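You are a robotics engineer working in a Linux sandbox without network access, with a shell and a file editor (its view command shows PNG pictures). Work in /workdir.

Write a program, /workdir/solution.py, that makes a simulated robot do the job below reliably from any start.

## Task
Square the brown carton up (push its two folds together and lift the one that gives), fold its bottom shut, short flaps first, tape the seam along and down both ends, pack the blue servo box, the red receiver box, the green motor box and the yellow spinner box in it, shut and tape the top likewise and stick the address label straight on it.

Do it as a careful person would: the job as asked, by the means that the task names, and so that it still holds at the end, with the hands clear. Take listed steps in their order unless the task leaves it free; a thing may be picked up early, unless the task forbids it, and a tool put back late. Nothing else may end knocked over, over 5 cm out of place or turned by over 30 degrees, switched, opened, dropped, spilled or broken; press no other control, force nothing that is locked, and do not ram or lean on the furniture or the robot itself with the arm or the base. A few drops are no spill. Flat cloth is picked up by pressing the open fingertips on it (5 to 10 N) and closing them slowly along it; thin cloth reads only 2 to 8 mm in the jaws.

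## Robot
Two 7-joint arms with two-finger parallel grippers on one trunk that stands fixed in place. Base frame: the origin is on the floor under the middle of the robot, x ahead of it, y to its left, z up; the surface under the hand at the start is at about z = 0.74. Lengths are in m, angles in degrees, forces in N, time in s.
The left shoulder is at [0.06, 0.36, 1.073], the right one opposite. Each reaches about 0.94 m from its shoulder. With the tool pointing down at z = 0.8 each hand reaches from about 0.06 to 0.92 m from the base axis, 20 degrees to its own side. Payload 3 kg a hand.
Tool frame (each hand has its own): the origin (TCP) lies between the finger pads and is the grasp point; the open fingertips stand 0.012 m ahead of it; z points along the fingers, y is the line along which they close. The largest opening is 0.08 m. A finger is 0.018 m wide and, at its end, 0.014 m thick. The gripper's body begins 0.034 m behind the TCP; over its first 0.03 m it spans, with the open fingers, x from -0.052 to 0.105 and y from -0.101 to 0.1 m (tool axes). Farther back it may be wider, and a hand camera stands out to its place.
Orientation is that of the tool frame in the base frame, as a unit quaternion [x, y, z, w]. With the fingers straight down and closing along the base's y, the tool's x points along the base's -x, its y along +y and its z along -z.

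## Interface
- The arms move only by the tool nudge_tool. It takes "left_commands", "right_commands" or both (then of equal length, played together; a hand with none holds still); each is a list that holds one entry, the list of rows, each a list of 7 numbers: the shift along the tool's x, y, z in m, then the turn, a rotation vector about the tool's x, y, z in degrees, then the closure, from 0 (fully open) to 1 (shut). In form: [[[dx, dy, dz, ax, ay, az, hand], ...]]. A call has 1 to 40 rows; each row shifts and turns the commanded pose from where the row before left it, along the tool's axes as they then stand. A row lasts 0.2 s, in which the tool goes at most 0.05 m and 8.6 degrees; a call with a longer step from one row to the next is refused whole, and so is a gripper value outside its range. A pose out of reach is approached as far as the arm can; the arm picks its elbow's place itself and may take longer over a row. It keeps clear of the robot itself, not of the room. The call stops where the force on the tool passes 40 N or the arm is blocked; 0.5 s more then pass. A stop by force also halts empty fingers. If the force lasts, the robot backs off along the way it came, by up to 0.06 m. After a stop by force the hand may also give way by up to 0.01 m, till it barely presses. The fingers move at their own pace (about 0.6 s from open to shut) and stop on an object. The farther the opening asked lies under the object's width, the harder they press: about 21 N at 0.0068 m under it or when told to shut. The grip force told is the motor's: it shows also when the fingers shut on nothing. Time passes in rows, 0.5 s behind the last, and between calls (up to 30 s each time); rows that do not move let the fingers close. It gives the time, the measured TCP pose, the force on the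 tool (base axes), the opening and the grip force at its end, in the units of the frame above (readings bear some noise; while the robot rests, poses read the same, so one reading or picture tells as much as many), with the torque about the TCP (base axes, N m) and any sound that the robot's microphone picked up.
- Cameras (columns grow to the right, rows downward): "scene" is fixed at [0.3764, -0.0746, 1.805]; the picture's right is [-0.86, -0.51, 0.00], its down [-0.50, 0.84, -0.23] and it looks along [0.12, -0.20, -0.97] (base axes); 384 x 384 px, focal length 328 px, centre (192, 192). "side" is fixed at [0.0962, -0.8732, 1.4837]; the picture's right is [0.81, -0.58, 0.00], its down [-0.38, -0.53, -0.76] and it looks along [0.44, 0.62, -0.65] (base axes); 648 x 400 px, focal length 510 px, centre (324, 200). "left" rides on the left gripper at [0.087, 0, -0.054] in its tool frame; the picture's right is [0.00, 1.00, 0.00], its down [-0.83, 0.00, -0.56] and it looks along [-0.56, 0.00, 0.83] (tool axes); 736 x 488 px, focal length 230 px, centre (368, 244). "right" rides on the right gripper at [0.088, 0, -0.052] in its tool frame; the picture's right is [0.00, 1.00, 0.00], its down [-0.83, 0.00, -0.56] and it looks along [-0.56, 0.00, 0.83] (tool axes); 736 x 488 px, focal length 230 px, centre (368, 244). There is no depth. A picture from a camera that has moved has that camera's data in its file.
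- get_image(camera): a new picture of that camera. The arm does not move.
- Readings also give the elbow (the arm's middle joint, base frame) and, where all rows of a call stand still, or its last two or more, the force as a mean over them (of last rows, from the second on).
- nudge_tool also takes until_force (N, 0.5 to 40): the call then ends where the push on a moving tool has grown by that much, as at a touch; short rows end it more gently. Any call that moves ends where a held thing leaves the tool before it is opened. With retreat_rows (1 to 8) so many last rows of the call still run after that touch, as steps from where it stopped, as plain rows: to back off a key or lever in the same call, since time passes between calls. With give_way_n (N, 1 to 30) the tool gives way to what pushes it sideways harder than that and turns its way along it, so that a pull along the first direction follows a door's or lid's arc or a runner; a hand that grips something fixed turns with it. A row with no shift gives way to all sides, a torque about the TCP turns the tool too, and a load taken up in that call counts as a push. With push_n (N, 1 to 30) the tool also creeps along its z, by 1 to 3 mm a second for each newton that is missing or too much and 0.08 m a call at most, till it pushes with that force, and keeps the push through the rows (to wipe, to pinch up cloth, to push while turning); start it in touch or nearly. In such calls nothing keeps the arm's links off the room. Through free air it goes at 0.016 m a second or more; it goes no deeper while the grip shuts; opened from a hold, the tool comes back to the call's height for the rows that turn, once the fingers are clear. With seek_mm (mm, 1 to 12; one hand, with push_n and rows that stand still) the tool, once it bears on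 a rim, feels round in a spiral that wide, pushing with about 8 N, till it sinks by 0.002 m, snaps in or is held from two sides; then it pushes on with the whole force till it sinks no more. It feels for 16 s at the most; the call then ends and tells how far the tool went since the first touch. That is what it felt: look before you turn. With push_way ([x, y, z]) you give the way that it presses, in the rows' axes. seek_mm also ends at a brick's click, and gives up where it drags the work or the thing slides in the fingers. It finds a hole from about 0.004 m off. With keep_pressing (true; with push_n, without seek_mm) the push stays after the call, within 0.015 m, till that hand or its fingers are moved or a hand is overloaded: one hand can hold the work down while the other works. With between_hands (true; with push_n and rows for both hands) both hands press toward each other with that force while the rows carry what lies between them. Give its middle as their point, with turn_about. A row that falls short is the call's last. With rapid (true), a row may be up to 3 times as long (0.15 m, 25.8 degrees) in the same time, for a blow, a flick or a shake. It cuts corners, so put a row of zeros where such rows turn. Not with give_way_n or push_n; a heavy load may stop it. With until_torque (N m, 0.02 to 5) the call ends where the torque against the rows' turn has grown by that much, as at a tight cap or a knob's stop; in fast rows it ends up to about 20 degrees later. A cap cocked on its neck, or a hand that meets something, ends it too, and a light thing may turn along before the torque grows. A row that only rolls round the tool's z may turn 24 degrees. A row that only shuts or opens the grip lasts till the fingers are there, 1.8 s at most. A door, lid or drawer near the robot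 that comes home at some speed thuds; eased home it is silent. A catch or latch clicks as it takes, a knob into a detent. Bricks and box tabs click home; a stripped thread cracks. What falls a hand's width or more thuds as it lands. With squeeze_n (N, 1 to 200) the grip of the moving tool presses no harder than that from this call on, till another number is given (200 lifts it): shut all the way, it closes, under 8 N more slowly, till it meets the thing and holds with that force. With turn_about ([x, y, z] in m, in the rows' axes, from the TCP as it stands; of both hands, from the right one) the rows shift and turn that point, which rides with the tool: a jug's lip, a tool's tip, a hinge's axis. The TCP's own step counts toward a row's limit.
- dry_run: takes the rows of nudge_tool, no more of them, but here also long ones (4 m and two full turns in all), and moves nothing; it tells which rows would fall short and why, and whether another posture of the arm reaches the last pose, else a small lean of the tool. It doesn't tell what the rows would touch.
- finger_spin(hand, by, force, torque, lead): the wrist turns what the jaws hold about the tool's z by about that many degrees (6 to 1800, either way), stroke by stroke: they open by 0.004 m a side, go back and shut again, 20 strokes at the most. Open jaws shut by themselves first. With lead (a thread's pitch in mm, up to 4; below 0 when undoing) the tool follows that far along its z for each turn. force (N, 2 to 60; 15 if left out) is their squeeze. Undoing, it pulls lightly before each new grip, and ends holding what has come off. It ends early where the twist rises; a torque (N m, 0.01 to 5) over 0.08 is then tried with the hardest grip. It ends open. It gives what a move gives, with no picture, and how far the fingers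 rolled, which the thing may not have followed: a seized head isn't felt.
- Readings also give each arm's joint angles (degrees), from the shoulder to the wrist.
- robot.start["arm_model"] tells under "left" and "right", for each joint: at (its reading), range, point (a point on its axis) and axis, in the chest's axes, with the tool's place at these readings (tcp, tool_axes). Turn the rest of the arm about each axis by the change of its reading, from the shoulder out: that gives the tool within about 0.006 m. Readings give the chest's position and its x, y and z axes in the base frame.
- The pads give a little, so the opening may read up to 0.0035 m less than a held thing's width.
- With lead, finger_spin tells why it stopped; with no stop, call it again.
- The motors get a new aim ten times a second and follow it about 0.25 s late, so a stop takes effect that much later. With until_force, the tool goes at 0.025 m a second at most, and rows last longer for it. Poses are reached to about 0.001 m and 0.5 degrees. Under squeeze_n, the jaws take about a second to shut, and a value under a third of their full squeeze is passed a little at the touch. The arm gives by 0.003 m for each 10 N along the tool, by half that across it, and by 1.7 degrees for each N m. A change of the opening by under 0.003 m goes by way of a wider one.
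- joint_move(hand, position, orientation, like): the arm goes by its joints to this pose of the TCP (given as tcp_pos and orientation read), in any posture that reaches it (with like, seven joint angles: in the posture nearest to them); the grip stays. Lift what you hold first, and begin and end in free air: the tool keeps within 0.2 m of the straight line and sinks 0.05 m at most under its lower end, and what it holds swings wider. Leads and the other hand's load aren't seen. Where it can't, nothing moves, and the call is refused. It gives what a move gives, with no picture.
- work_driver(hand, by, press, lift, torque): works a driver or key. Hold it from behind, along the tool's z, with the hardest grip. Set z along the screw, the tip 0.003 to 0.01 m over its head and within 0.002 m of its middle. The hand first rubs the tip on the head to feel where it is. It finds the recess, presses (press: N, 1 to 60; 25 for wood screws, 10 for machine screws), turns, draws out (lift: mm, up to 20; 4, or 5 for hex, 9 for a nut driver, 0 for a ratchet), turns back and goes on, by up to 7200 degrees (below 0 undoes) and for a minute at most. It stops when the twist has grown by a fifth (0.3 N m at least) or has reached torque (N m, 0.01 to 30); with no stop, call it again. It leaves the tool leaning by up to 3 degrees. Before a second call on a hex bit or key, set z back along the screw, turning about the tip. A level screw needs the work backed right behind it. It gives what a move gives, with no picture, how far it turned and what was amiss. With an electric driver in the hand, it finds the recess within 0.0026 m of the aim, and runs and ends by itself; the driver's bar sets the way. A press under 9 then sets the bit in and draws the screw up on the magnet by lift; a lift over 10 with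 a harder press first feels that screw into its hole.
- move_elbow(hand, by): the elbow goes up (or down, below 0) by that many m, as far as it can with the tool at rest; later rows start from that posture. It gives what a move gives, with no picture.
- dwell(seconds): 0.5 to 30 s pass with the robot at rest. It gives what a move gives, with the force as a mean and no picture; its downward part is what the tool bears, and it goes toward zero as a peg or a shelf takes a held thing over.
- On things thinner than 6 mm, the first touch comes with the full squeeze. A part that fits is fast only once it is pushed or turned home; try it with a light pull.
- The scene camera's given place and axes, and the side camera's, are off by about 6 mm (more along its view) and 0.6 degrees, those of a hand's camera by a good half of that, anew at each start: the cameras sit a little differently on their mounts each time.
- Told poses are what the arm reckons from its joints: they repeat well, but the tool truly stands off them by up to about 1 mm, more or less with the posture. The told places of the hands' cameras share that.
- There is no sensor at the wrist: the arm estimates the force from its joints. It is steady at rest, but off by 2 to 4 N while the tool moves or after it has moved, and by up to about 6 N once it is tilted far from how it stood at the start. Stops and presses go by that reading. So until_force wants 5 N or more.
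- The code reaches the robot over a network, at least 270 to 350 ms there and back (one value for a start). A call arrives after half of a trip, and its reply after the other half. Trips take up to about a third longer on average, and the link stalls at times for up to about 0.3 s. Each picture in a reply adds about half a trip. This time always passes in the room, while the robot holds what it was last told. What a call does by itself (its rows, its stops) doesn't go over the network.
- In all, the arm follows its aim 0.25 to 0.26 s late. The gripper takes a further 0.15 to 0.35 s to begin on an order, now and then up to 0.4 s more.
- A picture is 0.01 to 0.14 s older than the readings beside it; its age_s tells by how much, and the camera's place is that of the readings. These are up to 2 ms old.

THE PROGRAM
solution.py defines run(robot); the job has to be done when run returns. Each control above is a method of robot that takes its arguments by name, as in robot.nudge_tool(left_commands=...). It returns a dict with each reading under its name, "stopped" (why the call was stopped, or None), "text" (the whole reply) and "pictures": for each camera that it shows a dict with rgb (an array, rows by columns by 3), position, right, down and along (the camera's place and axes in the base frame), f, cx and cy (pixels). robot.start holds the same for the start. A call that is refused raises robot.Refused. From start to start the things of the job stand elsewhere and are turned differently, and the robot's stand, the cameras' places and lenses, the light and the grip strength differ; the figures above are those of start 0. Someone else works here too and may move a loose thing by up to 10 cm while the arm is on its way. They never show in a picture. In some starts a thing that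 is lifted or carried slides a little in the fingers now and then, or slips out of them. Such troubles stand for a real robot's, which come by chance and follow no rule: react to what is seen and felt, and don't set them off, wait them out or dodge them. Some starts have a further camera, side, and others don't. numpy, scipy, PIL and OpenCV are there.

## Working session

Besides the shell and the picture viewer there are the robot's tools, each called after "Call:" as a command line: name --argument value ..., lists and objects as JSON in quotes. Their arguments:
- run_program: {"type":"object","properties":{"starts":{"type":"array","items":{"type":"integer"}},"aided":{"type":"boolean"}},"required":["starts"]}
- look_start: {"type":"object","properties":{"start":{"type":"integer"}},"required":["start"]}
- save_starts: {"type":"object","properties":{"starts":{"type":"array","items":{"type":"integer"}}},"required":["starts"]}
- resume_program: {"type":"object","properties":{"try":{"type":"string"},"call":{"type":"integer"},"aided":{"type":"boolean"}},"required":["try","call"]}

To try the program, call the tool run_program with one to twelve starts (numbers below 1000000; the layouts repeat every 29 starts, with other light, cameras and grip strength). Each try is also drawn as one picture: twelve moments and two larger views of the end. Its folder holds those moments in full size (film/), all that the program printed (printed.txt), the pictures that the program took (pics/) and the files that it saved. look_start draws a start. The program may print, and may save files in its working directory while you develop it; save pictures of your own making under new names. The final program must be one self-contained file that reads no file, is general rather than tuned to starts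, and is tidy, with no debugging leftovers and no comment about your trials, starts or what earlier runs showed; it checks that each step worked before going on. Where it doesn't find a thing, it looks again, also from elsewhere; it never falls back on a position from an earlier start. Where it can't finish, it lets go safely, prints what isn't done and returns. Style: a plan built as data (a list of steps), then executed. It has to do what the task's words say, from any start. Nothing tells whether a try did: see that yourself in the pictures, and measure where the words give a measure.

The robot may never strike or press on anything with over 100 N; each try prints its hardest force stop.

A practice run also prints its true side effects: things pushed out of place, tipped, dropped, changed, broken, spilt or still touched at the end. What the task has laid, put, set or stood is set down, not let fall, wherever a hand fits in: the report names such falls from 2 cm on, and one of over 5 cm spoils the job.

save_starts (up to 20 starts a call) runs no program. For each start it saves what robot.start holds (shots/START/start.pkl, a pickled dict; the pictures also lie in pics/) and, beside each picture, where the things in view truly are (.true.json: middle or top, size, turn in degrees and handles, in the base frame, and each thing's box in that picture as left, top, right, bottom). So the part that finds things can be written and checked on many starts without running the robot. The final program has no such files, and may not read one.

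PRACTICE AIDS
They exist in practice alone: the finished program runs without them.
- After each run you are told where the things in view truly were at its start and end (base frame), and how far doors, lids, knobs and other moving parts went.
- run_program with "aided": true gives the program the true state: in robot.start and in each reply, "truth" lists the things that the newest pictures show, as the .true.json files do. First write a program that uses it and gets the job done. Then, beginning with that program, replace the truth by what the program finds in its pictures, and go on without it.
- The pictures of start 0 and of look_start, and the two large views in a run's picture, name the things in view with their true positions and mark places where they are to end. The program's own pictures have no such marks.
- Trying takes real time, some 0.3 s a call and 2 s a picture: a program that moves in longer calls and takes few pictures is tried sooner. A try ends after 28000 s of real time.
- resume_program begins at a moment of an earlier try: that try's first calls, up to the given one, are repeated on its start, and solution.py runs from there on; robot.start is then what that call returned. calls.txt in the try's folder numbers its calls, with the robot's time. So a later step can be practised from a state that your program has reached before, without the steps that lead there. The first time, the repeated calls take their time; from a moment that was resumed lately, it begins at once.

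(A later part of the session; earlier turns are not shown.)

View /tmp/v_side.png

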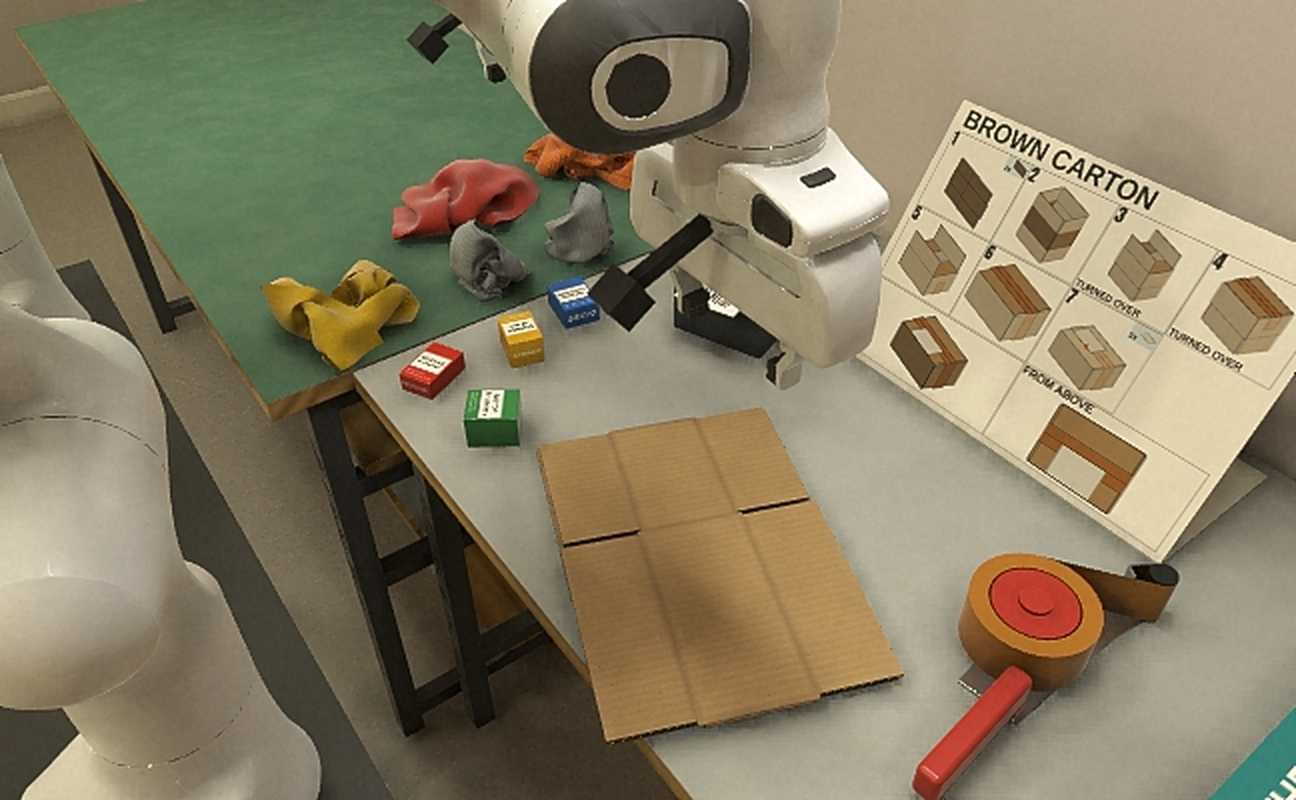

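View /tmp/v_right.png

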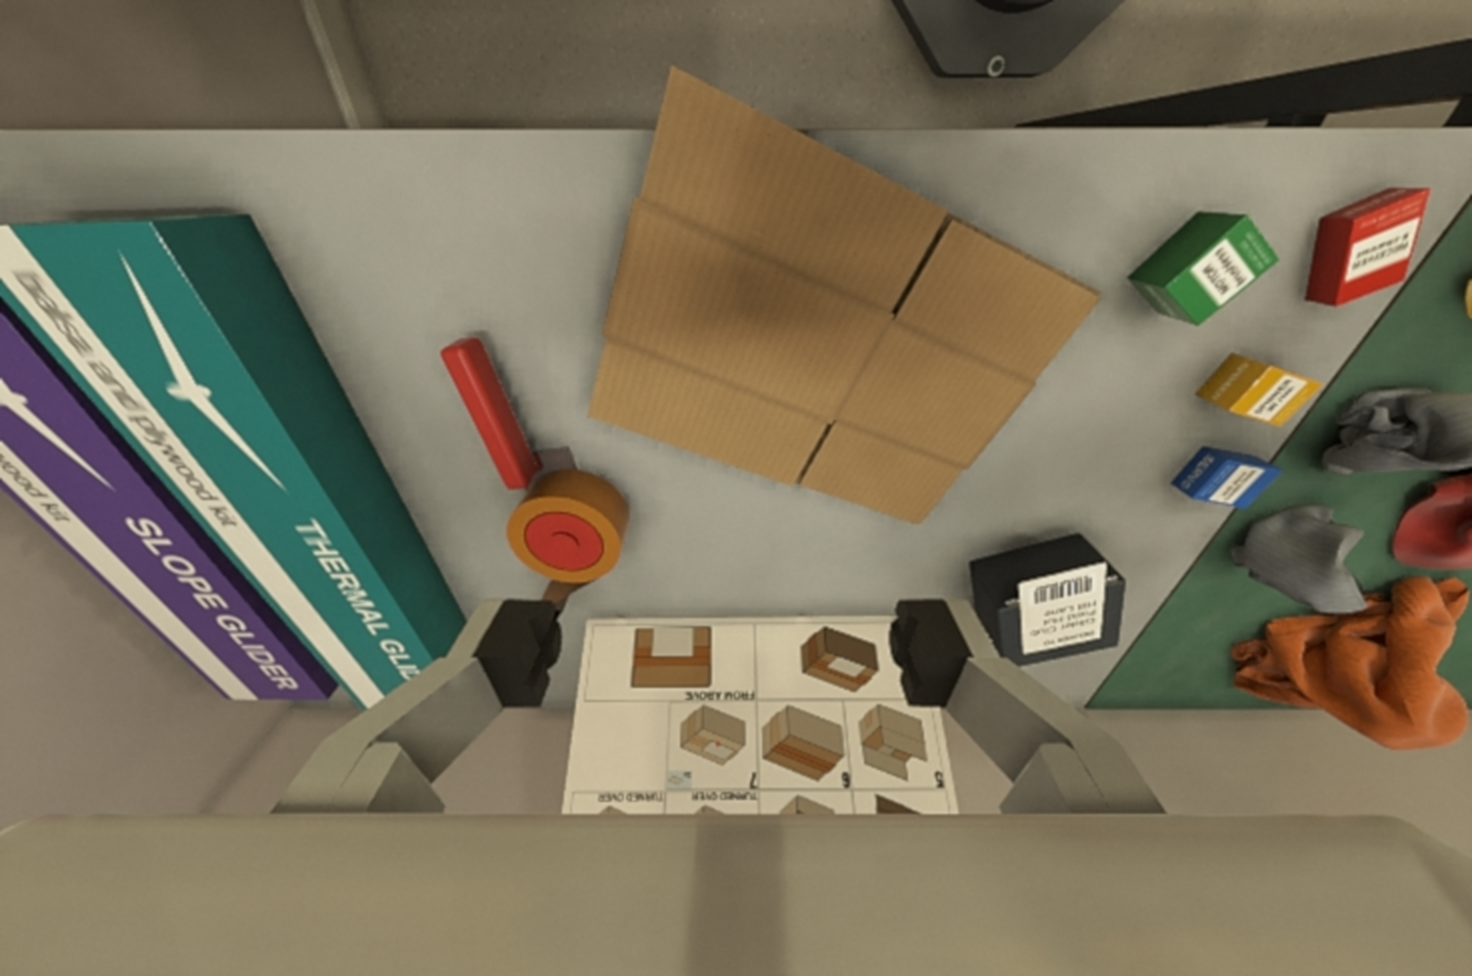

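View /tmp/scenes0.png

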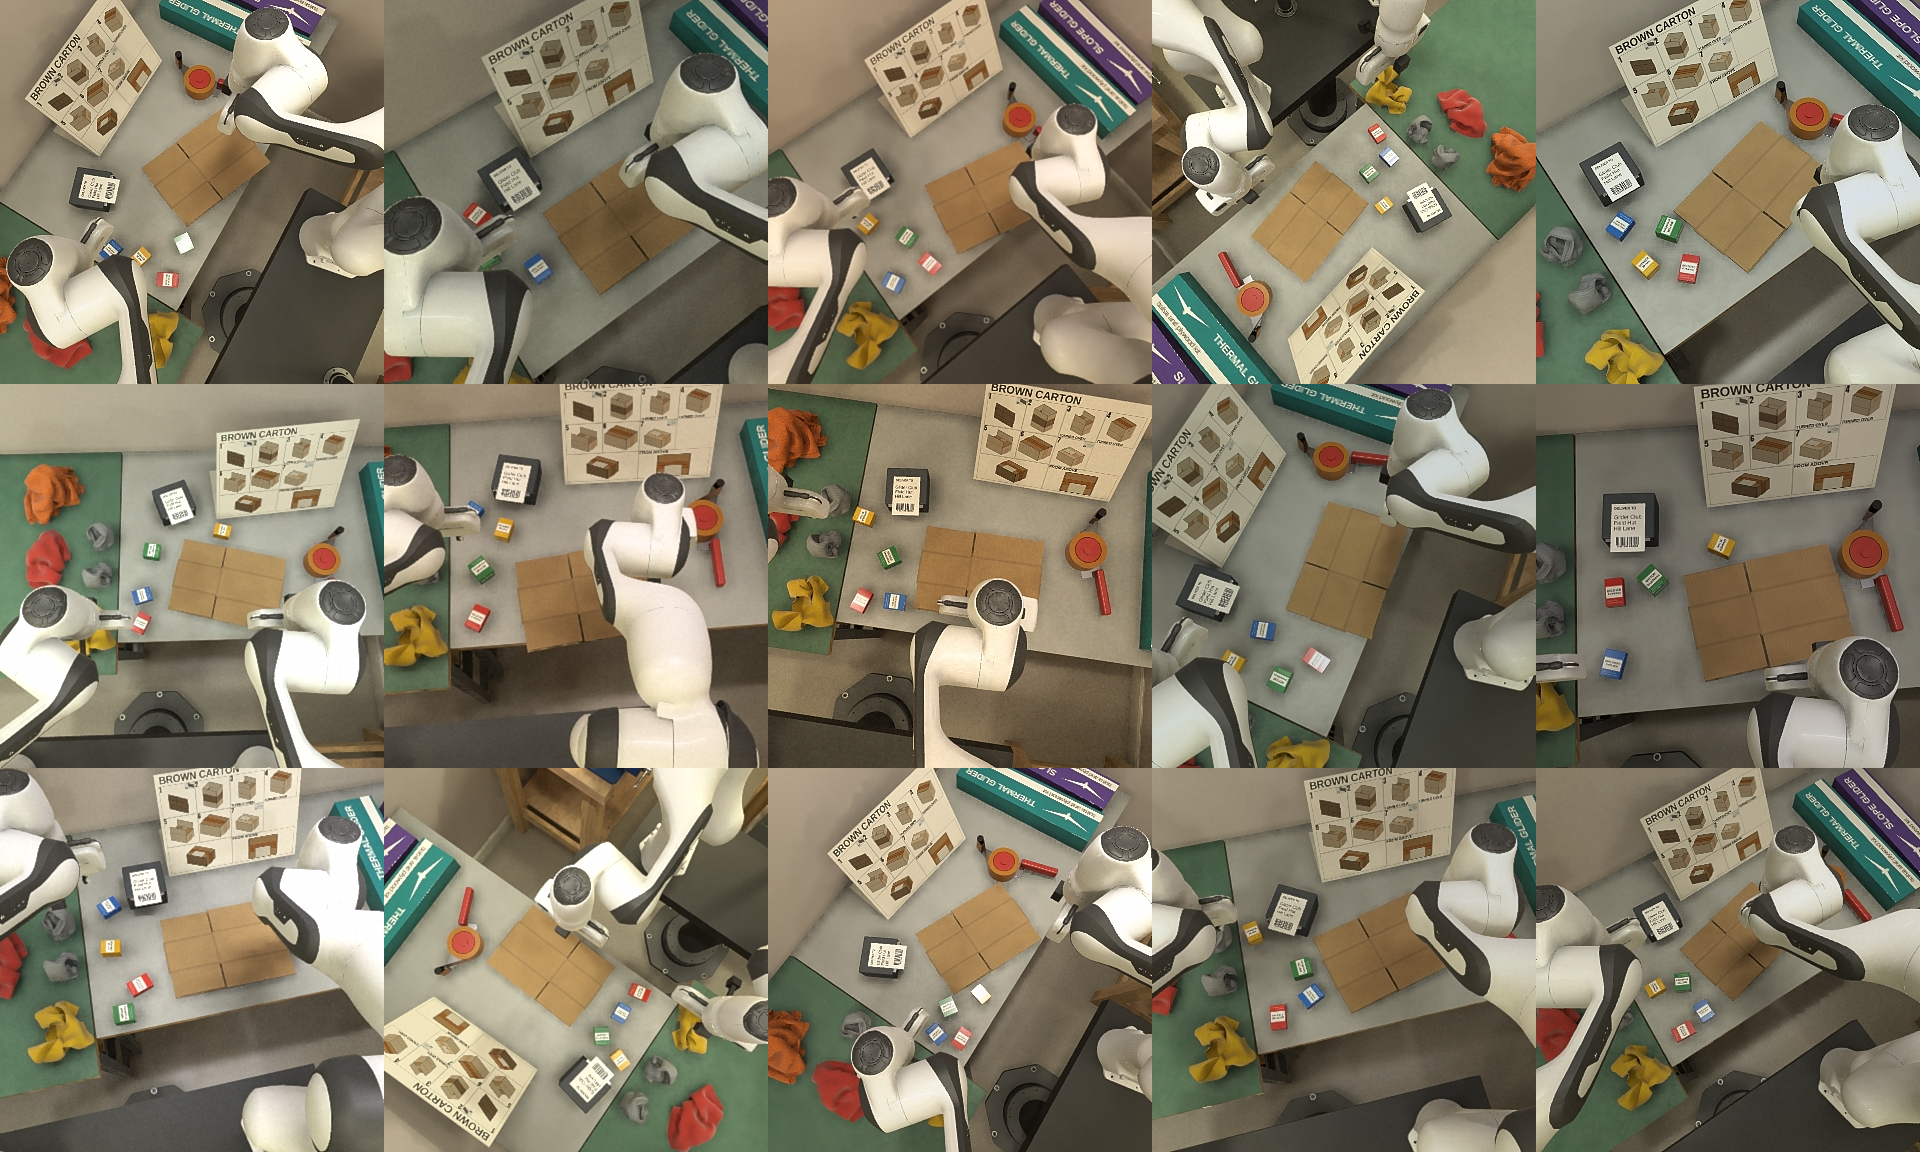

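View /tmp/scenes1.png

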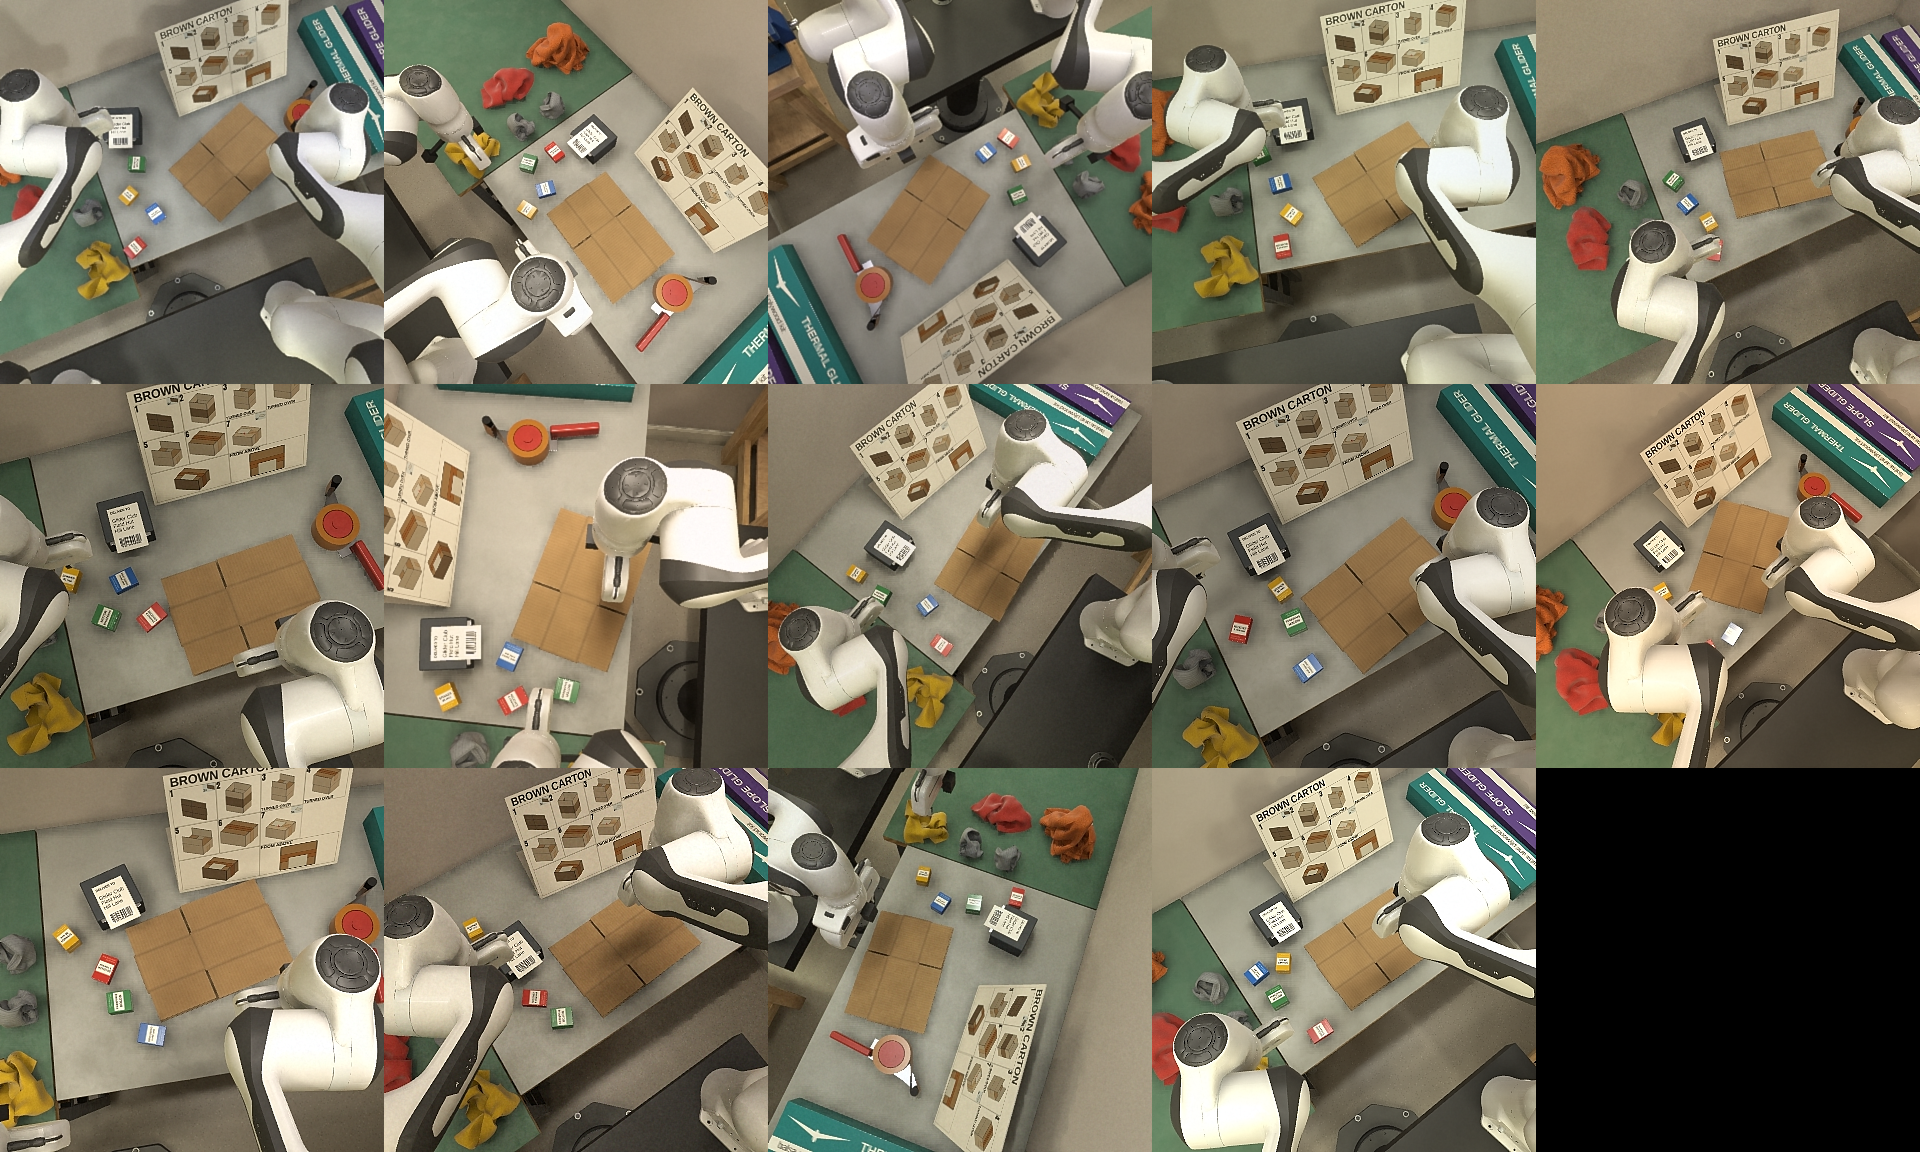

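```bash
cd /workdir; cat > /tmp/tab.py <<'E'
import json,glob,pickle
names=set()
for i in range(29):
    T={}
    for f in glob.glob(f'shots/{i}/pics/*.true.json'):
        for t in json.load(open(f))['things']: T[t['name']]=t; names.add(t['name'])
    d=pickle.load(open(f'shots/{i}/start.pkl','rb'))
    s=f"{i:2d} {'S' if 'side' in d['pictures'] else ' '} "
    c=T['brown carton']; s+=f"C{c['centre']}{c['size']} y{c['yaw']:.0f} "
    f=T.get('label feeder'); s+=f"F{f['centre'][:2]} y{f['yaw']:.0f} "
    for n in ['blue servo box','red receiver box','green motor box','yellow spinner box']:
        b=T[n]; s+=f"{n[0]}({b['centre'][0]:.2f},{b['centre'][1]:.2f},{b['yaw']:.0f}) "
    print(s, d['chest position'], [k for k in T if 'tape' in k or 'gun' in k])
print(names)
E
python3 /tmp/tab.py
```

```text
 0 S C[0.53, -0.314, 0.742][0.21, 0.101, 0.004] y-112 F[0.764, -0.122] y-69 b(0.62,0.01,-11) r(0.42,-0.00,-63) g(0.43,-0.12,-125) y(0.53,-0.02,164)  [0.0, 0.0001, 1.0732] []Traceback (most recent call last):
  File "/tmp/tab.py", line 10, in <module>
    f=T.get('label feeder'); s+=f"F{f['centre'][:2]} y{f['yaw']:.0f} "
                                    ~^^^^^^^^^^
TypeError: 'NoneType' object is not subscriptable
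```

```bash
cd /workdir; cat > /tmp/tab.py <<'E'
import json,glob,pickle
names=set()
for i in range(29):
    T={}
    for f in glob.glob(f'shots/{i}/pics/*.true.json'):
        for t in json.load(open(f))['things']: T[t['name']]=t; names.add(t['name'])
    d=pickle.load(open(f'shots/{i}/start.pkl','rb'))
    s=f"{i:2d} {'S' if 'side' in d['pictures'] else ' '} "
    c=T.get('brown carton'); 
    if c: s+=f"C{c['centre']}{c['size']} y{c['yaw']:.0f} "
    f=T.get('label feeder'); 
    if f: s+=f"F{f['centre'][:2]} y{f['yaw']:.0f} "
    for n in ['blue servo box','red receiver box','green motor box','yellow spinner box']:
        b=T.get(n)
        if b: s+=f"{n[0]}({b['centre'][0]:.2f},{b['centre'][1]:.2f},{b['yaw']:.0f}) "
    print(s, d['chest position'][2], [T[k] for k in T if 'tape' in k or 'gun' in k])
print(names)
E
python3 /tmp/tab.py
```

```text
 0 S C[0.53, -0.314, 0.742][0.21, 0.101, 0.004] y-112 F[0.764, -0.122] y-69 b(0.62,0.01,-11) r(0.42,-0.00,-63) g(0.43,-0.12,-125) y(0.53,-0.02,164)  1.0732 []
 1 S C[0.538, -0.269, 0.742][0.21, 0.101, 0.004] y-90 b(0.55,-0.08,-88) r(0.75,-0.03,109) g(0.64,0.01,-89) y(0.54,0.01,-60)  1.0731 []
 2 S C[0.495, -0.365, 0.742][0.21, 0.101, 0.004] y-102 F[0.763, -0.167] y-93 b(0.45,-0.04,117) r(0.42,-0.16,101) g(0.53,-0.15,-72) y(0.64,-0.08,-167)  1.0729 []
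 3 S C[0.533, -0.408, 0.742][0.21, 0.101, 0.004] y-81 b(0.56,-0.12,-90) r(0.47,-0.09,-98) g(0.56,-0.22,-92) y(0.68,-0.26,176)  1.0732 []
 4 S b(0.67,-0.11,22) r(0.48,-0.19,-135) g(0.59,-0.21,124) y(0.55,-0.11,-78)  1.073 []
 5 S C[0.648, -0.225, 0.742][0.21, 0.101, 0.004] y-104 b(0.59,-0.01,16) r(0.51,-0.01,-116) g(0.74,-0.05,-10) y(0.81,-0.29,-15)  1.0729 []
 6 S C[0.457, -0.225, 0.742][0.21, 0.101, 0.004] y-85 b(0.72,0.00,53) r(0.42,-0.01,-119) g(0.55,-0.02,125) y(0.67,-0.09,-110)  1.0731 []
 7 S C[0.644, -0.255, 0.742][0.21, 0.101, 0.004] y-90 b(0.53,-0.10,-178) r(0.52,-0.00,-108) g(0.65,-0.06,-146) y(0.76,0.03,168)  1.0731 []
 8 S C[0.471, -0.35, 0.742][0.21, 0.101, 0.004] y-86 b(0.62,-0.16,106) r(0.45,-0.15,-100) g(0.52,-0.07,0) y(0.65,-0.06,86)  1.073 []
 9 S C[0.588, -0.304, 0.742][0.21, 0.101, 0.004] y-82 b(0.51,-0.02,-107) r(0.67,-0.03,-88) g(0.69,-0.12,-50) y(0.76,-0.28,151)  1.0729 []
10 S C[0.538, -0.269, 0.742][0.21, 0.101, 0.004] y-90 b(0.73,-0.02,-156) r(0.47,-0.08,-161) g(0.39,-0.02,-1) y(0.59,-0.01,171)  1.0729 [{'name': 'red tape gun', 'centre': [0.582, -0.66, 0.769], 'size': [0.307, 0.125, 0.058], 'yaw': 10.0, 'tilt': 0, 'foot_top_z': [0.74, 0.798], 'handles': [[0.493, -0.693, 0.769]]}]
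11 S C[0.594, -0.379, 0.742][0.21, 0.101, 0.004] y-92 b(0.59,-0.17,-84) r(0.50,-0.16,11) g(0.68,-0.18,129) y(0.71,-0.09,-18)  1.0729 []
12 S C[0.672, -0.368, 0.742][0.21, 0.101, 0.004] y-114 b(0.57,-0.09,75) r(0.50,-0.12,1) g(0.59,-0.18,-123) y(0.53,-0.27,75)  1.0731 []
13 S C[0.542, -0.271, 0.742][0.21, 0.101, 0.004] y-77 F[0.721, -0.102] y-120 b(0.47,-0.10,26) r(0.43,-0.01,84) g(0.55,-0.09,3) y(0.69,0.02,-78)  1.073 []
14 S C[0.563, -0.267, 0.742][0.21, 0.101, 0.004] y-77 b(0.44,-0.10,-88) r(0.42,-0.02,176) g(0.55,-0.09,64) y(0.58,-0.01,1)  1.0732 []
15 S C[0.533, -0.306, 0.742][0.21, 0.101, 0.004] y-68 F[0.796, -0.073] y-110 b(0.48,-0.07,104) r(0.40,0.03,22) g(0.66,-0.07,156) y(0.57,-0.01,27)  1.0732 [{'name': 'red tape gun', 'centre': [0.572, -0.657, 0.769], 'size': [0.307, 0.125, 0.058], 'yaw': -13.0, 'tilt': 0, 'foot_top_z': [0.74, 0.798], 'handles': [[0.477, -0.652, 0.769]]}]
16 S C[0.668, -0.278, 0.742][0.21, 0.101, 0.004] y-92 b(0.59,-0.11,-112) r(0.70,-0.02,-179) g(0.60,0.00,-54) y(0.50,-0.13,19)  1.073 []
17 S C[0.506, -0.364, 0.742][0.21, 0.101, 0.004] y-63 F[0.774, -0.161] y-78 b(0.44,-0.16,12) r(0.43,-0.07,-67) g(0.62,-0.14,84) y(0.53,-0.08,177)  1.0729 []
18 S C[0.523, -0.261, 0.742][0.21, 0.101, 0.004] y-68 F[0.778, -0.088] y-90 b(0.60,-0.03,-173) r(0.41,-0.01,-89) g(0.70,0.02,16) y(0.49,-0.04,-47)  1.0731 []
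19 S C[0.698, -0.278, 0.742][0.21, 0.101, 0.004] y-100 b(0.70,-0.03,-161) r(0.52,-0.05,58) g(0.79,-0.01,-60) y(0.61,-0.07,-83)  1.073 []
20 S C[0.545, -0.295, 0.742][0.21, 0.101, 0.004] y-87 F[0.819, -0.144] y-90 b(0.68,-0.10,-169) r(0.58,-0.14,-155) g(0.60,-0.04,-35) y(0.72,0.03,-121)  1.0729 []
21 S C[0.497, -0.212, 0.742][0.21, 0.101, 0.004] y-104 b(0.64,-0.10,-17) r(0.61,0.01,126) g(0.49,-0.03,83) y(0.77,0.01,-148)  1.073 []
22 S C[0.464, -0.247, 0.742][0.21, 0.101, 0.004] y-83 b(0.54,-0.06,167) r(0.43,0.01,91) g(0.69,0.01,-169) y(0.80,0.00,-84)  1.0731 []
23 S C[0.499, -0.297, 0.742][0.21, 0.101, 0.004] y-79 F[0.769, -0.144] y-90 b(0.43,-0.11,-172) r(0.60,-0.00,-130) g(0.55,-0.13,85) y(0.64,-0.14,-81)  1.0729 []
24 S C[0.563, -0.268, 0.742][0.21, 0.101, 0.004] y-59 b(0.42,-0.13,16) r(0.42,-0.04,-101) g(0.56,-0.05,-100) y(0.67,-0.05,-101)  1.073 []
25 S C[0.734, -0.263, 0.742][0.21, 0.101, 0.004] y-77 b(0.56,-0.17,-17) r(0.73,-0.08,61) g(0.65,-0.10,180) y(0.82,0.01,123)  1.073 [{'name': 'red tape gun', 'centre': [0.704, -0.701, 0.769], 'size': [0.307, 0.125, 0.058], 'yaw': -2.0, 'tilt': 0, 'foot_top_z': [0.74, 0.798], 'handles': [[0.61, -0.715, 0.769]], 'box': [0, 258, 88, 347]}]
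26 S C[0.526, -0.308, 0.742][0.21, 0.101, 0.004] y-86 F[0.672, -0.111] y-85 b(0.59,0.01,124) r(0.54,-0.09,-36) g(0.45,-0.12,152) y(0.81,-0.05,-94)  1.073 []
27 S C[0.507, -0.287, 0.742][0.21, 0.101, 0.004] y-83 b(0.55,-0.11,169) r(0.78,0.01,6) g(0.66,-0.07,-168) y(0.46,-0.04,-170)  1.0729 []
28 S C[0.638, -0.269, 0.742][0.21, 0.101, 0.004] y-90 b(0.77,-0.00,7) r(0.51,-0.06,-3) g(0.67,-0.01,85) y(0.75,-0.09,54)  1.0728 []
{'brown carton left wall', 'grey sock', 'label feeder', 'red receiver box', 'brown carton left top flap', 'brown carton right bottom flap', 'brown carton front top flap', 'brown carton left bottom flap', 'yellow spinner box', 'address label', 'brown carton', 'brown carton front bottom flap', 'brown carton back wall', 'brown carton back bottom flap', 'brown carton inside', 'brown carton right wall', 'red terry cloth', 'red tape gun', 'green motor box', 'brown carton right top flap', 'yellow polishing cloth', 'blue servo box', 'brown carton back top flap'}
```

```bash
cd /workdir; cat > /tmp/tab.py <<'E'
import json,glob,pickle
for i in [10,1,4]:
    T={}
    for f in glob.glob(f'shots/{i}/pics/*.true.json'):
        J=json.load(open(f))['things']
        print(f,len(J))
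        for t in J: T[t['name']]=t
    for k,t in T.items():
        if 'sock' in k or 'cloth' in k or 'box' in k: continue
        t=dict(t); t.pop('box',None); print('  ',t)
E
python3 /tmp/tab.py; python3 - <<'E'
import pickle
for i in range(0,29,1):
    d=pickle.load(open(f'/workdir/shots/{i}/start.pkl','rb'))
    print(i,d['left_tcp_pos'],d['right_tcp_pos'],[ (c,p['rgb'].shape[:2],round(p['f'])) for c,p in d['pictures'].items()], d['pictures']['scene']['position'],d['pictures']['side']['position'])
E
```

```text
shots/10/pics/000_side.true.json 16
shots/10/pics/000_scene.true.json 16
shots/10/pics/000_right.true.json 16
shots/10/pics/000_left.true.json 16
   {'name': 'brown carton', 'centre': [0.538, -0.269, 0.742], 'size': [0.21, 0.101, 0.004], 'yaw': -90.0, 'tilt': 0, 'foot_top_z': [0.74, 0.743]}
   {'name': 'brown carton inside', 'top': [0.494, -0.269, 0.818], 'size': [0.198, 0.138], 'yaw': -90.0}
   {'name': 'address label', 'centre': [0.743, -0.144, 0.815], 'size': [0.076, 0.114, 0.0], 'yaw': -90.0, 'tilt': 0, 'foot_top_z': [0.814, 0.816]}
   {'name': 'brown carton back bottom flap', 'centre': [0.449, -0.419, 0.751], 'handles': [[0.42, -0.453, 0.751]], 'moves': 'turns', 'axis': [0.0, -1.0, 0.0], 'pivot': [0.488, -0.419, 0.751], 'now': 0.0, 'shut_open': [90.0, 0.0]}
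   {'name': 'brown carton back wall', 'centre': [0.538, -0.419, 0.751], 'moves': 'turns', 'axis': [-1.0, 0.0, 0.0], 'pivot': [0.538, -0.524, 0.749], 'now': 178.0, 'shut_open': [90.0, 0.0]}
   {'name': 'brown carton back top flap', 'centre': [0.627, -0.419, 0.751], 'handles': [[0.657, -0.419, 0.751]], 'moves': 'turns', 'axis': [0.0, 1.0, 0.0], 'pivot': [0.589, -0.419, 0.751], 'now': 0.0, 'shut_open': [90.0, 0.0]}
   {'name': 'red tape gun', 'centre': [0.582, -0.66, 0.769], 'size': [0.307, 0.125, 0.058], 'yaw': 10.0, 'tilt': 0, 'foot_top_z': [0.74, 0.798], 'handles': [[0.493, -0.693, 0.769]]}
   {'name': 'brown carton front bottom flap', 'centre': [0.449, -0.269, 0.742], 'handles': [[0.419, -0.235, 0.742]], 'moves': 'turns', 'axis': [0.0, 1.0, 0.0], 'pivot': [0.487, -0.269, 0.742], 'now': 0.0, 'shut_open': [90.0, 0.0]}
   {'name': 'brown carton left bottom flap', 'centre': [0.453, -0.239, 0.748], 'handles': [[0.423, -0.263, 0.749]], 'moves': 'turns', 'axis': [0.0, -1.0, 0.03], 'pivot': [0.491, -0.239, 0.748], 'now': 0.0, 'shut_open': [90.0, 0.0]}
   {'name': 'brown carton left wall', 'centre': [0.538, -0.239, 0.748], 'moves': 'turns', 'axis': [-1.0, 0.0, 0.0], 'pivot': [0.538, -0.314, 0.749], 'now': 2.0, 'shut_open': [90.0, 0.0]}
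shots/1/pics/000_side.true.json 16
shots/1/pics/000_scene.true.json 16
shots/1/pics/000_right.true.json 16
shots/1/pics/000_left.true.json 16
   {'name': 'brown carton', 'centre': [0.538, -0.269, 0.742], 'size': [0.21, 0.101, 0.004], 'yaw': -90.0, 'tilt': 0, 'foot_top_z': [0.74, 0.743]}
   {'name': 'brown carton inside', 'top': [0.494, -0.269, 0.818], 'size': [0.198, 0.138], 'yaw': -90.0}
   {'name': 'address label', 'centre': [0.743, -0.144, 0.815], 'size': [0.076, 0.114, 0.0], 'yaw': -90.0, 'tilt': 0, 'foot_top_z': [0.814, 0.816]}
   {'name': 'brown carton back wall', 'centre': [0.538, -0.419, 0.751], 'moves': 'turns', 'axis': [-1.0, 0.0, 0.0], 'pivot': [0.538, -0.524, 0.749], 'now': 178.0, 'shut_open': [90.0, 0.0]}
   {'name': 'brown carton back bottom flap', 'centre': [0.449, -0.419, 0.751], 'handles': [[0.42, -0.453, 0.751]], 'moves': 'turns', 'axis': [0.0, -1.0, 0.0], 'pivot': [0.488, -0.419, 0.751], 'now': 0.0, 'shut_open': [90.0, 0.0]}
   {'name': 'brown carton right wall', 'centre': [0.538, -0.449, 0.744], 'moves': 'turns', 'axis': [-1.0, 0.0, 0.0], 'pivot': [0.538, -0.374, 0.743], 'now': 2.0, 'shut_open': [90.0, 0.0]}
   {'name': 'brown carton back top flap', 'centre': [0.627, -0.419, 0.751], 'handles': [[0.657, -0.419, 0.751]], 'moves': 'turns', 'axis': [0.0, 1.0, 0.0], 'pivot': [0.589, -0.419, 0.751], 'now': 0.0, 'shut_open': [90.0, 0.0]}
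   {'name': 'brown carton right bottom flap', 'centre': [0.453, -0.449, 0.744], 'handles': [[0.423, -0.425, 0.744]], 'moves': 'turns', 'axis': [0.0, 1.0, -0.03], 'pivot': [0.491, -0.449, 0.744], 'now': -0.0, 'shut_open': [90.0, 0.0]}
   {'name': 'brown carton right top flap', 'centre': [0.623, -0.449, 0.744], 'handles': [[0.653, -0.449, 0.744]], 'moves': 'turns', 'axis': [0.0, -1.0, 0.03], 'pivot': [0.585, -0.449, 0.744], 'now': -0.0, 'shut_open': [90.0, 0.0]}
   {'name': 'brown carton left wall', 'centre': [0.538, -0.239, 0.748], 'moves': 'turns', 'axis': [-1.0, 0.0, 0.0], 'pivot': [0.538, -0.314, 0.749], 'now': 2.0, 'shut_open': [90.0, 0.0]}
shots/4/pics/000_side.true.json 12
shots/4/pics/000_scene.true.json 12
shots/4/pics/000_right.true.json 12
shots/4/pics/000_left.true.json 12
   {'name': 'brown carton inside', 'top': [0.49, -0.384, 0.818], 'size': [0.198, 0.138], 'yaw': -77.0}
   {'name': 'address label', 'centre': [0.767, -0.169, 0.815], 'size': [0.076, 0.114, 0.0], 'yaw': -92.0, 'tilt': 0, 'foot_top_z': [0.814, 0.816]}
   {'name': 'brown carton left bottom flap', 'centre': [0.444, -0.364, 0.748], 'handles': [[0.421, -0.394, 0.749]], 'moves': 'turns', 'axis': [0.23, -0.97, 0.03], 'pivot': [0.481, -0.355, 0.748], 'now': 0.0, 'shut_open': [90.0, 0.0]}
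   {'name': 'brown carton front bottom flap', 'centre': [0.447, -0.394, 0.742], 'handles': [[0.411, -0.368, 0.742]], 'moves': 'turns', 'axis': [-0.23, 0.97, 0.0], 'pivot': [0.484, -0.385, 0.742], 'now': 0.0, 'shut_open': [90.0, 0.0]}
   {'name': 'brown carton back bottom flap', 'centre': [0.481, -0.54, 0.751], 'handles': [[0.46, -0.58, 0.751]], 'moves': 'turns', 'axis': [0.23, -0.97, 0.0], 'pivot': [0.519, -0.531, 0.751], 'now': 0.0, 'shut_open': [90.0, 0.0]}
   {'name': 'brown carton left wall', 'centre': [0.527, -0.345, 0.748], 'moves': 'turns', 'axis': [-0.97, -0.23, 0.0], 'pivot': [0.544, -0.418, 0.749], 'now': 2.0, 'shut_open': [90.0, 0.0]}
   {'name': 'brown carton back wall', 'centre': [0.568, -0.52, 0.751], 'moves': 'turns', 'axis': [-0.97, -0.23, 0.0], 'pivot': [0.592, -0.622, 0.749], 'now': 178.0, 'shut_open': [90.0, 0.0]}
0 [0.5821, 0.0394, 1.0331] [0.4615, -0.4636, 1.0691] [('scene', (384, 384), 328), ('right', (488, 736), 230), ('left', (488, 736), 230), ('side', (400, 648), 510)] [ 0.3764 -0.0746  1.805 ] [ 0.0962 -0.8732  1.4837]
1 [0.5632, 0.0188, 1.0485] [0.5313, -0.3808, 1.0423] [('scene', (384, 384), 415), ('right', (488, 736), 230), ('left', (488, 736), 230), ('side', (400, 648), 479)] [ 0.3599 -0.0675  1.7634] [ 0.4303 -0.8714  1.5595]
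2 [0.6023, -0.0429, 1.0218] [0.4169, -0.5271, 0.9916] [('scene', (384, 384), 341), ('right', (488, 736), 230), ('left', (488, 736), 230), ('side', (400, 648), 522)] [ 0.3227 -0.1926  1.8266] [-0.0027  0.2819  1.3969]
3 [0.4074, -0.0501, 1.0708] [0.3892, -0.5476, 0.982] [('scene', (384, 384), 295), ('right', (488, 736), 230), ('left', (488, 736), 230), ('side', (400, 648), 521)] [ 0.667  -0.4432  1.8036] [ 0.1095 -1.035   1.3935]
4 [0.4628, 0.4768, 1.0488] [0.3312, -0.4441, 1.084] [('scene', (384, 384), 509), ('right', (488, 736), 230), ('left', (488, 736), 230), ('side', (400, 648), 550)] [ 0.1489 -0.0635  1.9444] [-0.1629  0.5968  1.9815]
5 [0.4809, 0.0644, 1.0101] [0.4689, -0.393, 1.0507] [('scene', (384, 384), 325), ('right', (488, 736), 230), ('left', (488, 736), 230), ('side', (400, 648), 480)] [ 0.4037 -0.1732  1.8032] [ 0.5623 -0.9488  1.5414]
6 [0.5306, 0.0255, 1.0343] [0.4714, -0.4267, 1.0119] [('scene', (384, 384), 528), ('right', (488, 736), 230), ('left', (488, 736), 230), ('side', (400, 648), 550)] [ 0.0472 -0.2439  2.0806] [-0.0713 -0.8395  1.3463]
7 [0.6753, 0.1071, 1.058] [0.5193, -0.3494, 1.0152] [('scene', (384, 384), 381), ('right', (488, 736), 230), ('left', (488, 736), 230), ('side', (400, 648), 479)] [ 0.4665 -0.3019  1.8578] [0.1443 0.2608 1.5698]
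8 [0.6263, 0.002, 1.0811] [0.4056, -0.5355, 1.0285] [('scene', (384, 384), 380), ('right', (488, 736), 230), ('left', (488, 736), 230), ('side', (400, 648), 548)] [ 0.3617 -0.0934  1.7834] [ 0.0469 -0.8646  1.4742]
9 [0.4825, 0.0478, 1.0417] [0.4406, -0.4286, 0.9801] [('scene', (384, 384), 462), ('right', (488, 736), 230), ('left', (488, 736), 230), ('side', (400, 648), 550)] [ 0.4328 -0.259   1.809 ] [0.8572 0.3455 1.5108]
10 [0.6411, 0.0277, 1.053] [0.4916, -0.4753, 0.9964] [('scene', (384, 384), 374), ('right', (488, 736), 230), ('left', (488, 736), 230), ('side', (400, 648), 550)] [ 0.139  -0.1538  1.7586] [0.6097 0.5013 1.3786]
11 [0.4832, -0.0363, 0.9958] [0.4826, -0.4427, 0.9886] [('scene', (384, 384), 322), ('right', (488, 736), 230), ('left', (488, 736), 230), ('side', (400, 648), 550)] [ 0.6536 -0.3173  1.8239] [ 0.2837 -1.1162  1.8673]
12 [0.611, -0.0285, 0.9783] [0.4518, -0.5118, 1.074] [('scene', (384, 384), 319), ('right', (488, 736), 230), ('left', (488, 736), 230), ('side', (400, 648), 542)] [ 0.4985 -0.1356  1.7895] [ 0.3922 -1.0181  1.4905]
13 [0.6216, 0.1125, 0.9757] [0.5157, -0.4428, 1.0111] [('scene', (384, 384), 384), ('right', (488, 736), 230), ('left', (488, 736), 230), ('side', (400, 648), 521)] [ 0.1964 -0.1304  1.7903] [ 0.1344 -0.8738  1.4753]
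14 [0.589, 0.028, 1.0815] [0.5188, -0.3774, 1.017] [('scene', (384, 384), 328), ('right', (488, 736), 230), ('left', (488, 736), 230), ('side', (400, 648), 524)] [ 0.2629 -0.0788  1.7782] [ 0.1908 -0.9406  1.4709]
15 [0.6771, 0.0227, 1.043] [0.4699, -0.5047, 0.9915] [('scene', (384, 384), 318), ('right', (488, 736), 230), ('left', (488, 736), 230), ('side', (400, 648), 550)] [ 0.3183 -0.147   1.8022] [0.3986 0.4326 1.479 ]
16 [0.4828, 0.0471, 0.99] [0.4459, -0.3842, 1.0624] [('scene', (384, 384), 312), ('right', (488, 736), 230), ('left', (488, 736), 230), ('side', (400, 648), 511)] [ 0.484  -0.4183  1.7424] [0.6342 0.407  1.4689]
17 [0.5947, -0.0245, 1.0619] [0.3925, -0.3901, 1.0638] [('scene', (384, 384), 314), ('right', (488, 736), 230), ('left', (488, 736), 230), ('side', (400, 648), 480)] [ 0.6418 -0.3785  1.7997] [ 0.3709 -0.9031  1.5965]
18 [0.6496, 0.0141, 0.9789] [0.4449, -0.3977, 1.039] [('scene', (384, 384), 371), ('right', (488, 736), 230), ('left', (488, 736), 230), ('side', (400, 648), 389)] [ 0.1855 -0.1381  1.7822] [ 0.7447 -0.7356  1.6748]
19 [0.4832, 0.0432, 0.9915] [0.5237, -0.4199, 1.0098] [('scene', (384, 384), 314), ('right', (488, 736), 230), ('left', (488, 736), 230), ('side', (400, 648), 540)] [ 0.3556 -0.0256  1.7354] [ 0.3972 -1.001   1.4281]
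20 [0.6747, 0.0181, 1.0096] [0.4008, -0.3676, 1.0381] [('scene', (384, 384), 435), ('right', (488, 736), 230), ('left', (488, 736), 230), ('side', (400, 648), 485)] [ 0.3838 -0.1928  1.8051] [ 0.3752 -0.9586  1.4667]
21 [0.527, 0.0491, 0.997] [0.428, -0.3041, 1.0686] [('scene', (384, 384), 422), ('right', (488, 736), 230), ('left', (488, 736), 230), ('side', (400, 648), 515)] [ 0.4732 -0.1046  1.7973] [ 0.4333 -0.8822  1.5482]
22 [0.592, 0.1156, 0.9878] [0.5038, -0.3724, 1.0412] [('scene', (384, 384), 313), ('right', (488, 736), 230), ('left', (488, 736), 230), ('side', (400, 648), 503)] [ 0.3656 -0.0193  1.7771] [ 0.077  -0.7976  1.4792]
23 [0.6646, 0.0303, 1.0252] [0.4394, -0.4601, 0.9913] [('scene', (384, 384), 414), ('right', (488, 736), 230), ('left', (488, 736), 230), ('side', (400, 648), 550)] [ 0.3199 -0.1524  1.7846] [-0.1213  0.3117  1.8198]
24 [0.4853, -0.0103, 1.061] [0.4311, -0.3524, 0.9828] [('scene', (384, 384), 318), ('right', (488, 736), 230), ('left', (488, 736), 230), ('side', (400, 648), 550)] [ 0.3369 -0.0624  1.7627] [-0.0825  0.2244  1.3401]
25 [0.4084, 0.041, 1.0672] [0.5512, -0.4275, 1.0417] [('scene', (384, 384), 434), ('right', (488, 736), 230), ('left', (488, 736), 230), ('side', (400, 648), 470)] [ 0.4578 -0.2384  1.7889] [0.8519 0.2348 1.6166]
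26 [0.5529, 0.0094, 1.0227] [0.516, -0.4225, 1.0307] [('scene', (384, 384), 364), ('right', (488, 736), 230), ('left', (488, 736), 230), ('side', (400, 648), 550)] [ 0.2575 -0.0557  1.7123] [ 0.3162 -0.915   1.4834]
27 [0.4817, 0.0577, 1.0367] [0.4328, -0.3175, 0.9995] [('scene', (384, 384), 328), ('right', (488, 736), 230), ('left', (488, 736), 230), ('side', (400, 648), 545)] [ 0.7766 -0.5311  1.7639] [ 0.0749 -0.9386  1.3992]
28 [0.5063, 0.095, 1.0284] [0.5487, -0.3451, 1.0824] [('scene', (384, 384), 358), ('right', (488, 736), 230), ('left', (488, 736), 230), ('side', (400, 648), 550)] [ 0.3398 -0.0192  1.7856] [ 0.43   -0.9491  1.5016]
```

```bash
mkdir -p /workdir/dev; cd /workdir/dev; cat > lib.py <<'E'
import math, time
import numpy as np
import cv2
from scipy.spatial.transform import Rotation as Rot

X, Y, Z = np.eye(3)
HANDS = ("left", "right")


def vec(*a):
    return np.array(a, float)


def unit(v):
    v = np.asarray(v, float)
    return v / np.linalg.norm(v)


def turn(axis, deg):
    return Rot.from_rotvec(unit(axis) * math.radians(deg)).as_matrix()


def frame(z, x=None, y=None):
    z = unit(z)
    if x is not None:
        x = unit(np.asarray(x, float) - z * np.dot(x, z))
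        return np.column_stack([x, np.cross(z, x), z])
    y = unit(np.asarray(y, float) - z * np.dot(y, z))
    return np.column_stack([np.cross(y, z), y, z])


DOWN = frame(-Z, y=Y)


def rotvec(A, B):
    return Rot.from_matrix(A.T @ B).as_rotvec()


class Bot:
    def __init__(self, robot):
        self.robot = robot
        self.last = robot.start
        self.grip = {h: (0.0 if robot.start[h + "_width"] > 0.07 else 1.0) for h in HANDS}
        self.cmd = {h: self.pose(h) for h in HANDS}
        self.n = 0

    def pose(self, h):
        return np.array(self.last[h + "_tcp_pos"], float), Rot.from_quat(self.last[h + "_orientation"]).as_matrix()

    def force(self, h):
        return np.array(self.last[h + "_contact_force"], float)

    def sync(self, *hs):
        for h in hs or HANDS:
            self.cmd[h] = self.pose(h)

    def note(self, tag=""):
        r = self.last
        s = f"[{self.n}] {tag} t={r['clock']:.1f}"
        for h in HANDS:
            p, R = self.pose(h)
            e = (p - self.cmd[h][0]) * 1000
            a = np.degrees(np.linalg.norm(rotvec(R, self.cmd[h][1])))
            s += f" | {h[0].upper()} {np.round(p,4).tolist()} e{np.round(e,1).tolist()} {a:.1f}d F{np.round(self.force(h),1).tolist()} w{r[h+'_width']*1000:.1f}"
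        if r.get("stopped"):
            s += " STOP " + str(r["stopped"])
        for l in r["text"].split("\n"):
            if "sound" in l.lower() or "heard" in l.lower() or "microphone" in l.lower():
                s += " SND " + l
        print(s)

    def path(self, left=None, right=None, step=0.04, deg=7.0, tag="", **opt):
        """left/right: lists of waypoints (p, R[, grip]) of equal length."""
        ways = {h: w for h, w in zip(HANDS, (left, right)) if w}
        count = len(next(iter(ways.values())))
        cur = {h: self.cmd[h] for h in ways}
        grip = dict(self.grip)
        seq = {h: [] for h in ways}
        for i in range(count):
            n = 1
            tgt = {}
            for h, w in ways.items():
                p = cur[h][0] if w[i][0] is None else np.asarray(w[i][0], float)
                R = cur[h][1] if w[i][1] is None else w[i][1]
                if len(w[i]) > 2 and w[i][2] is not None:
                    grip[h] = w[i][2]
                tgt[h] = (p, R)
                n = max(n, math.ceil(np.linalg.norm(p - cur[h][0]) / step - 1e-6),
                        math.ceil(np.degrees(np.linalg.norm(rotvec(cur[h][1], R))) / deg - 1e-6))
            for h in ways:
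                (p0, R0), (p1, R1) = cur[h], tgt[h]
                rv = rotvec(R0, R1)
                for k in range(1, n + 1):
                    seq[h].append((p0 + (p1 - p0) * k / n, R0 @ Rot.from_rotvec(rv * k / n).as_matrix(), grip[h]))
                cur[h] = tgt[h]
        total = len(next(iter(seq.values())))
        calls = math.ceil(total / 40)
        size = math.ceil(total / calls)
        for a in range(0, total, size):
            args = {}
            for h in ways:
                p0, R0 = self.cmd[h]
                rows = []
                for p, R, g in seq[h][a:a + size]:
                    rows.append([*map(float, R0.T @ (p - p0)), *map(float, np.degrees(rotvec(R0, R))), float(g)])
                    p0, R0 = p, R
                args[h + "_commands"] = [rows]
                self.cmd[h] = (p0, R0)
                self.grip[h] = g
            self.last = self.robot.nudge_tool(**args, **opt)
            self.n += 1
            self.note(tag)
            if self.last.get("stopped"):
                self.sync(*ways)
                return False
        return True

    def go(self, h, p=None, R=None, g=None, **opt):
        return self.path(**{h: [(p, R, g)]}, **opt)

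    def look(self, cam):
        r = self.robot.get_image(camera=cam)
        self.n += 1
        self.truth = r.get("truth")
        return r["pictures"][cam]


CAM_AT = vec(0.087, 0, -0.054)
CAM_AXES = np.column_stack([vec(0, 1, 0), unit([-0.828, 0, -0.561]), unit([-0.561, 0, 0.828])])


def view(eye, target, right):
    """Tool pose that puts the hand camera at eye, looking at target, picture's right along right."""
    eye = np.asarray(eye, float)
    C = frame(np.asarray(target) - eye, x=right)
    R = C @ CAM_AXES.T
    return eye - R @ CAM_AT, R

E
cat > mk.sh <<'E'
#!/bin/bash
cd /workdir/dev; cat lib.py "$@" > ../solution.py; python3 -m py_compile ../solution.py
E
chmod +x mk.sh
cat > e1.py <<'E'

def run(robot):
    b = Bot(robot)
    b.path(right=[view([0.55,-0.66,1.0],[0.58,-0.66,0.74],Y)], left=[view([0.66,-0.144,1.05],[0.74,-0.144,0.8],Y)])
    print(b.last['text']); print(b.last['pictures'].keys()); print(b.last.keys())
    b.look('right'); b.look('left')
    b.path(right=[view([0.50,-0.66,0.95],[0.60,-0.66,0.76],Y)], left=[view([0.56,-0.144,0.93],[0.74,-0.144,0.8],Y)])
    b.look('right'); b.look('left')
    b.path(right=[view([0.60,-0.47,0.92],[0.62,-0.66,0.76],X)], left=[(vec(0.5,0.15,1.05),DOWN)])
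    b.look('right')
    b.path(right=[(vec(0.5,-0.5,1.05),DOWN)])
    b.path(right=[view([0.66,-0.45,1.05],[0.9,-0.45,0.88],Y)])
    b.look('right')
    b.path(right=[(vec(0.5,-0.5,1.05),DOWN)])
E
./mk.sh e1.py
```

```text
(no output)
```

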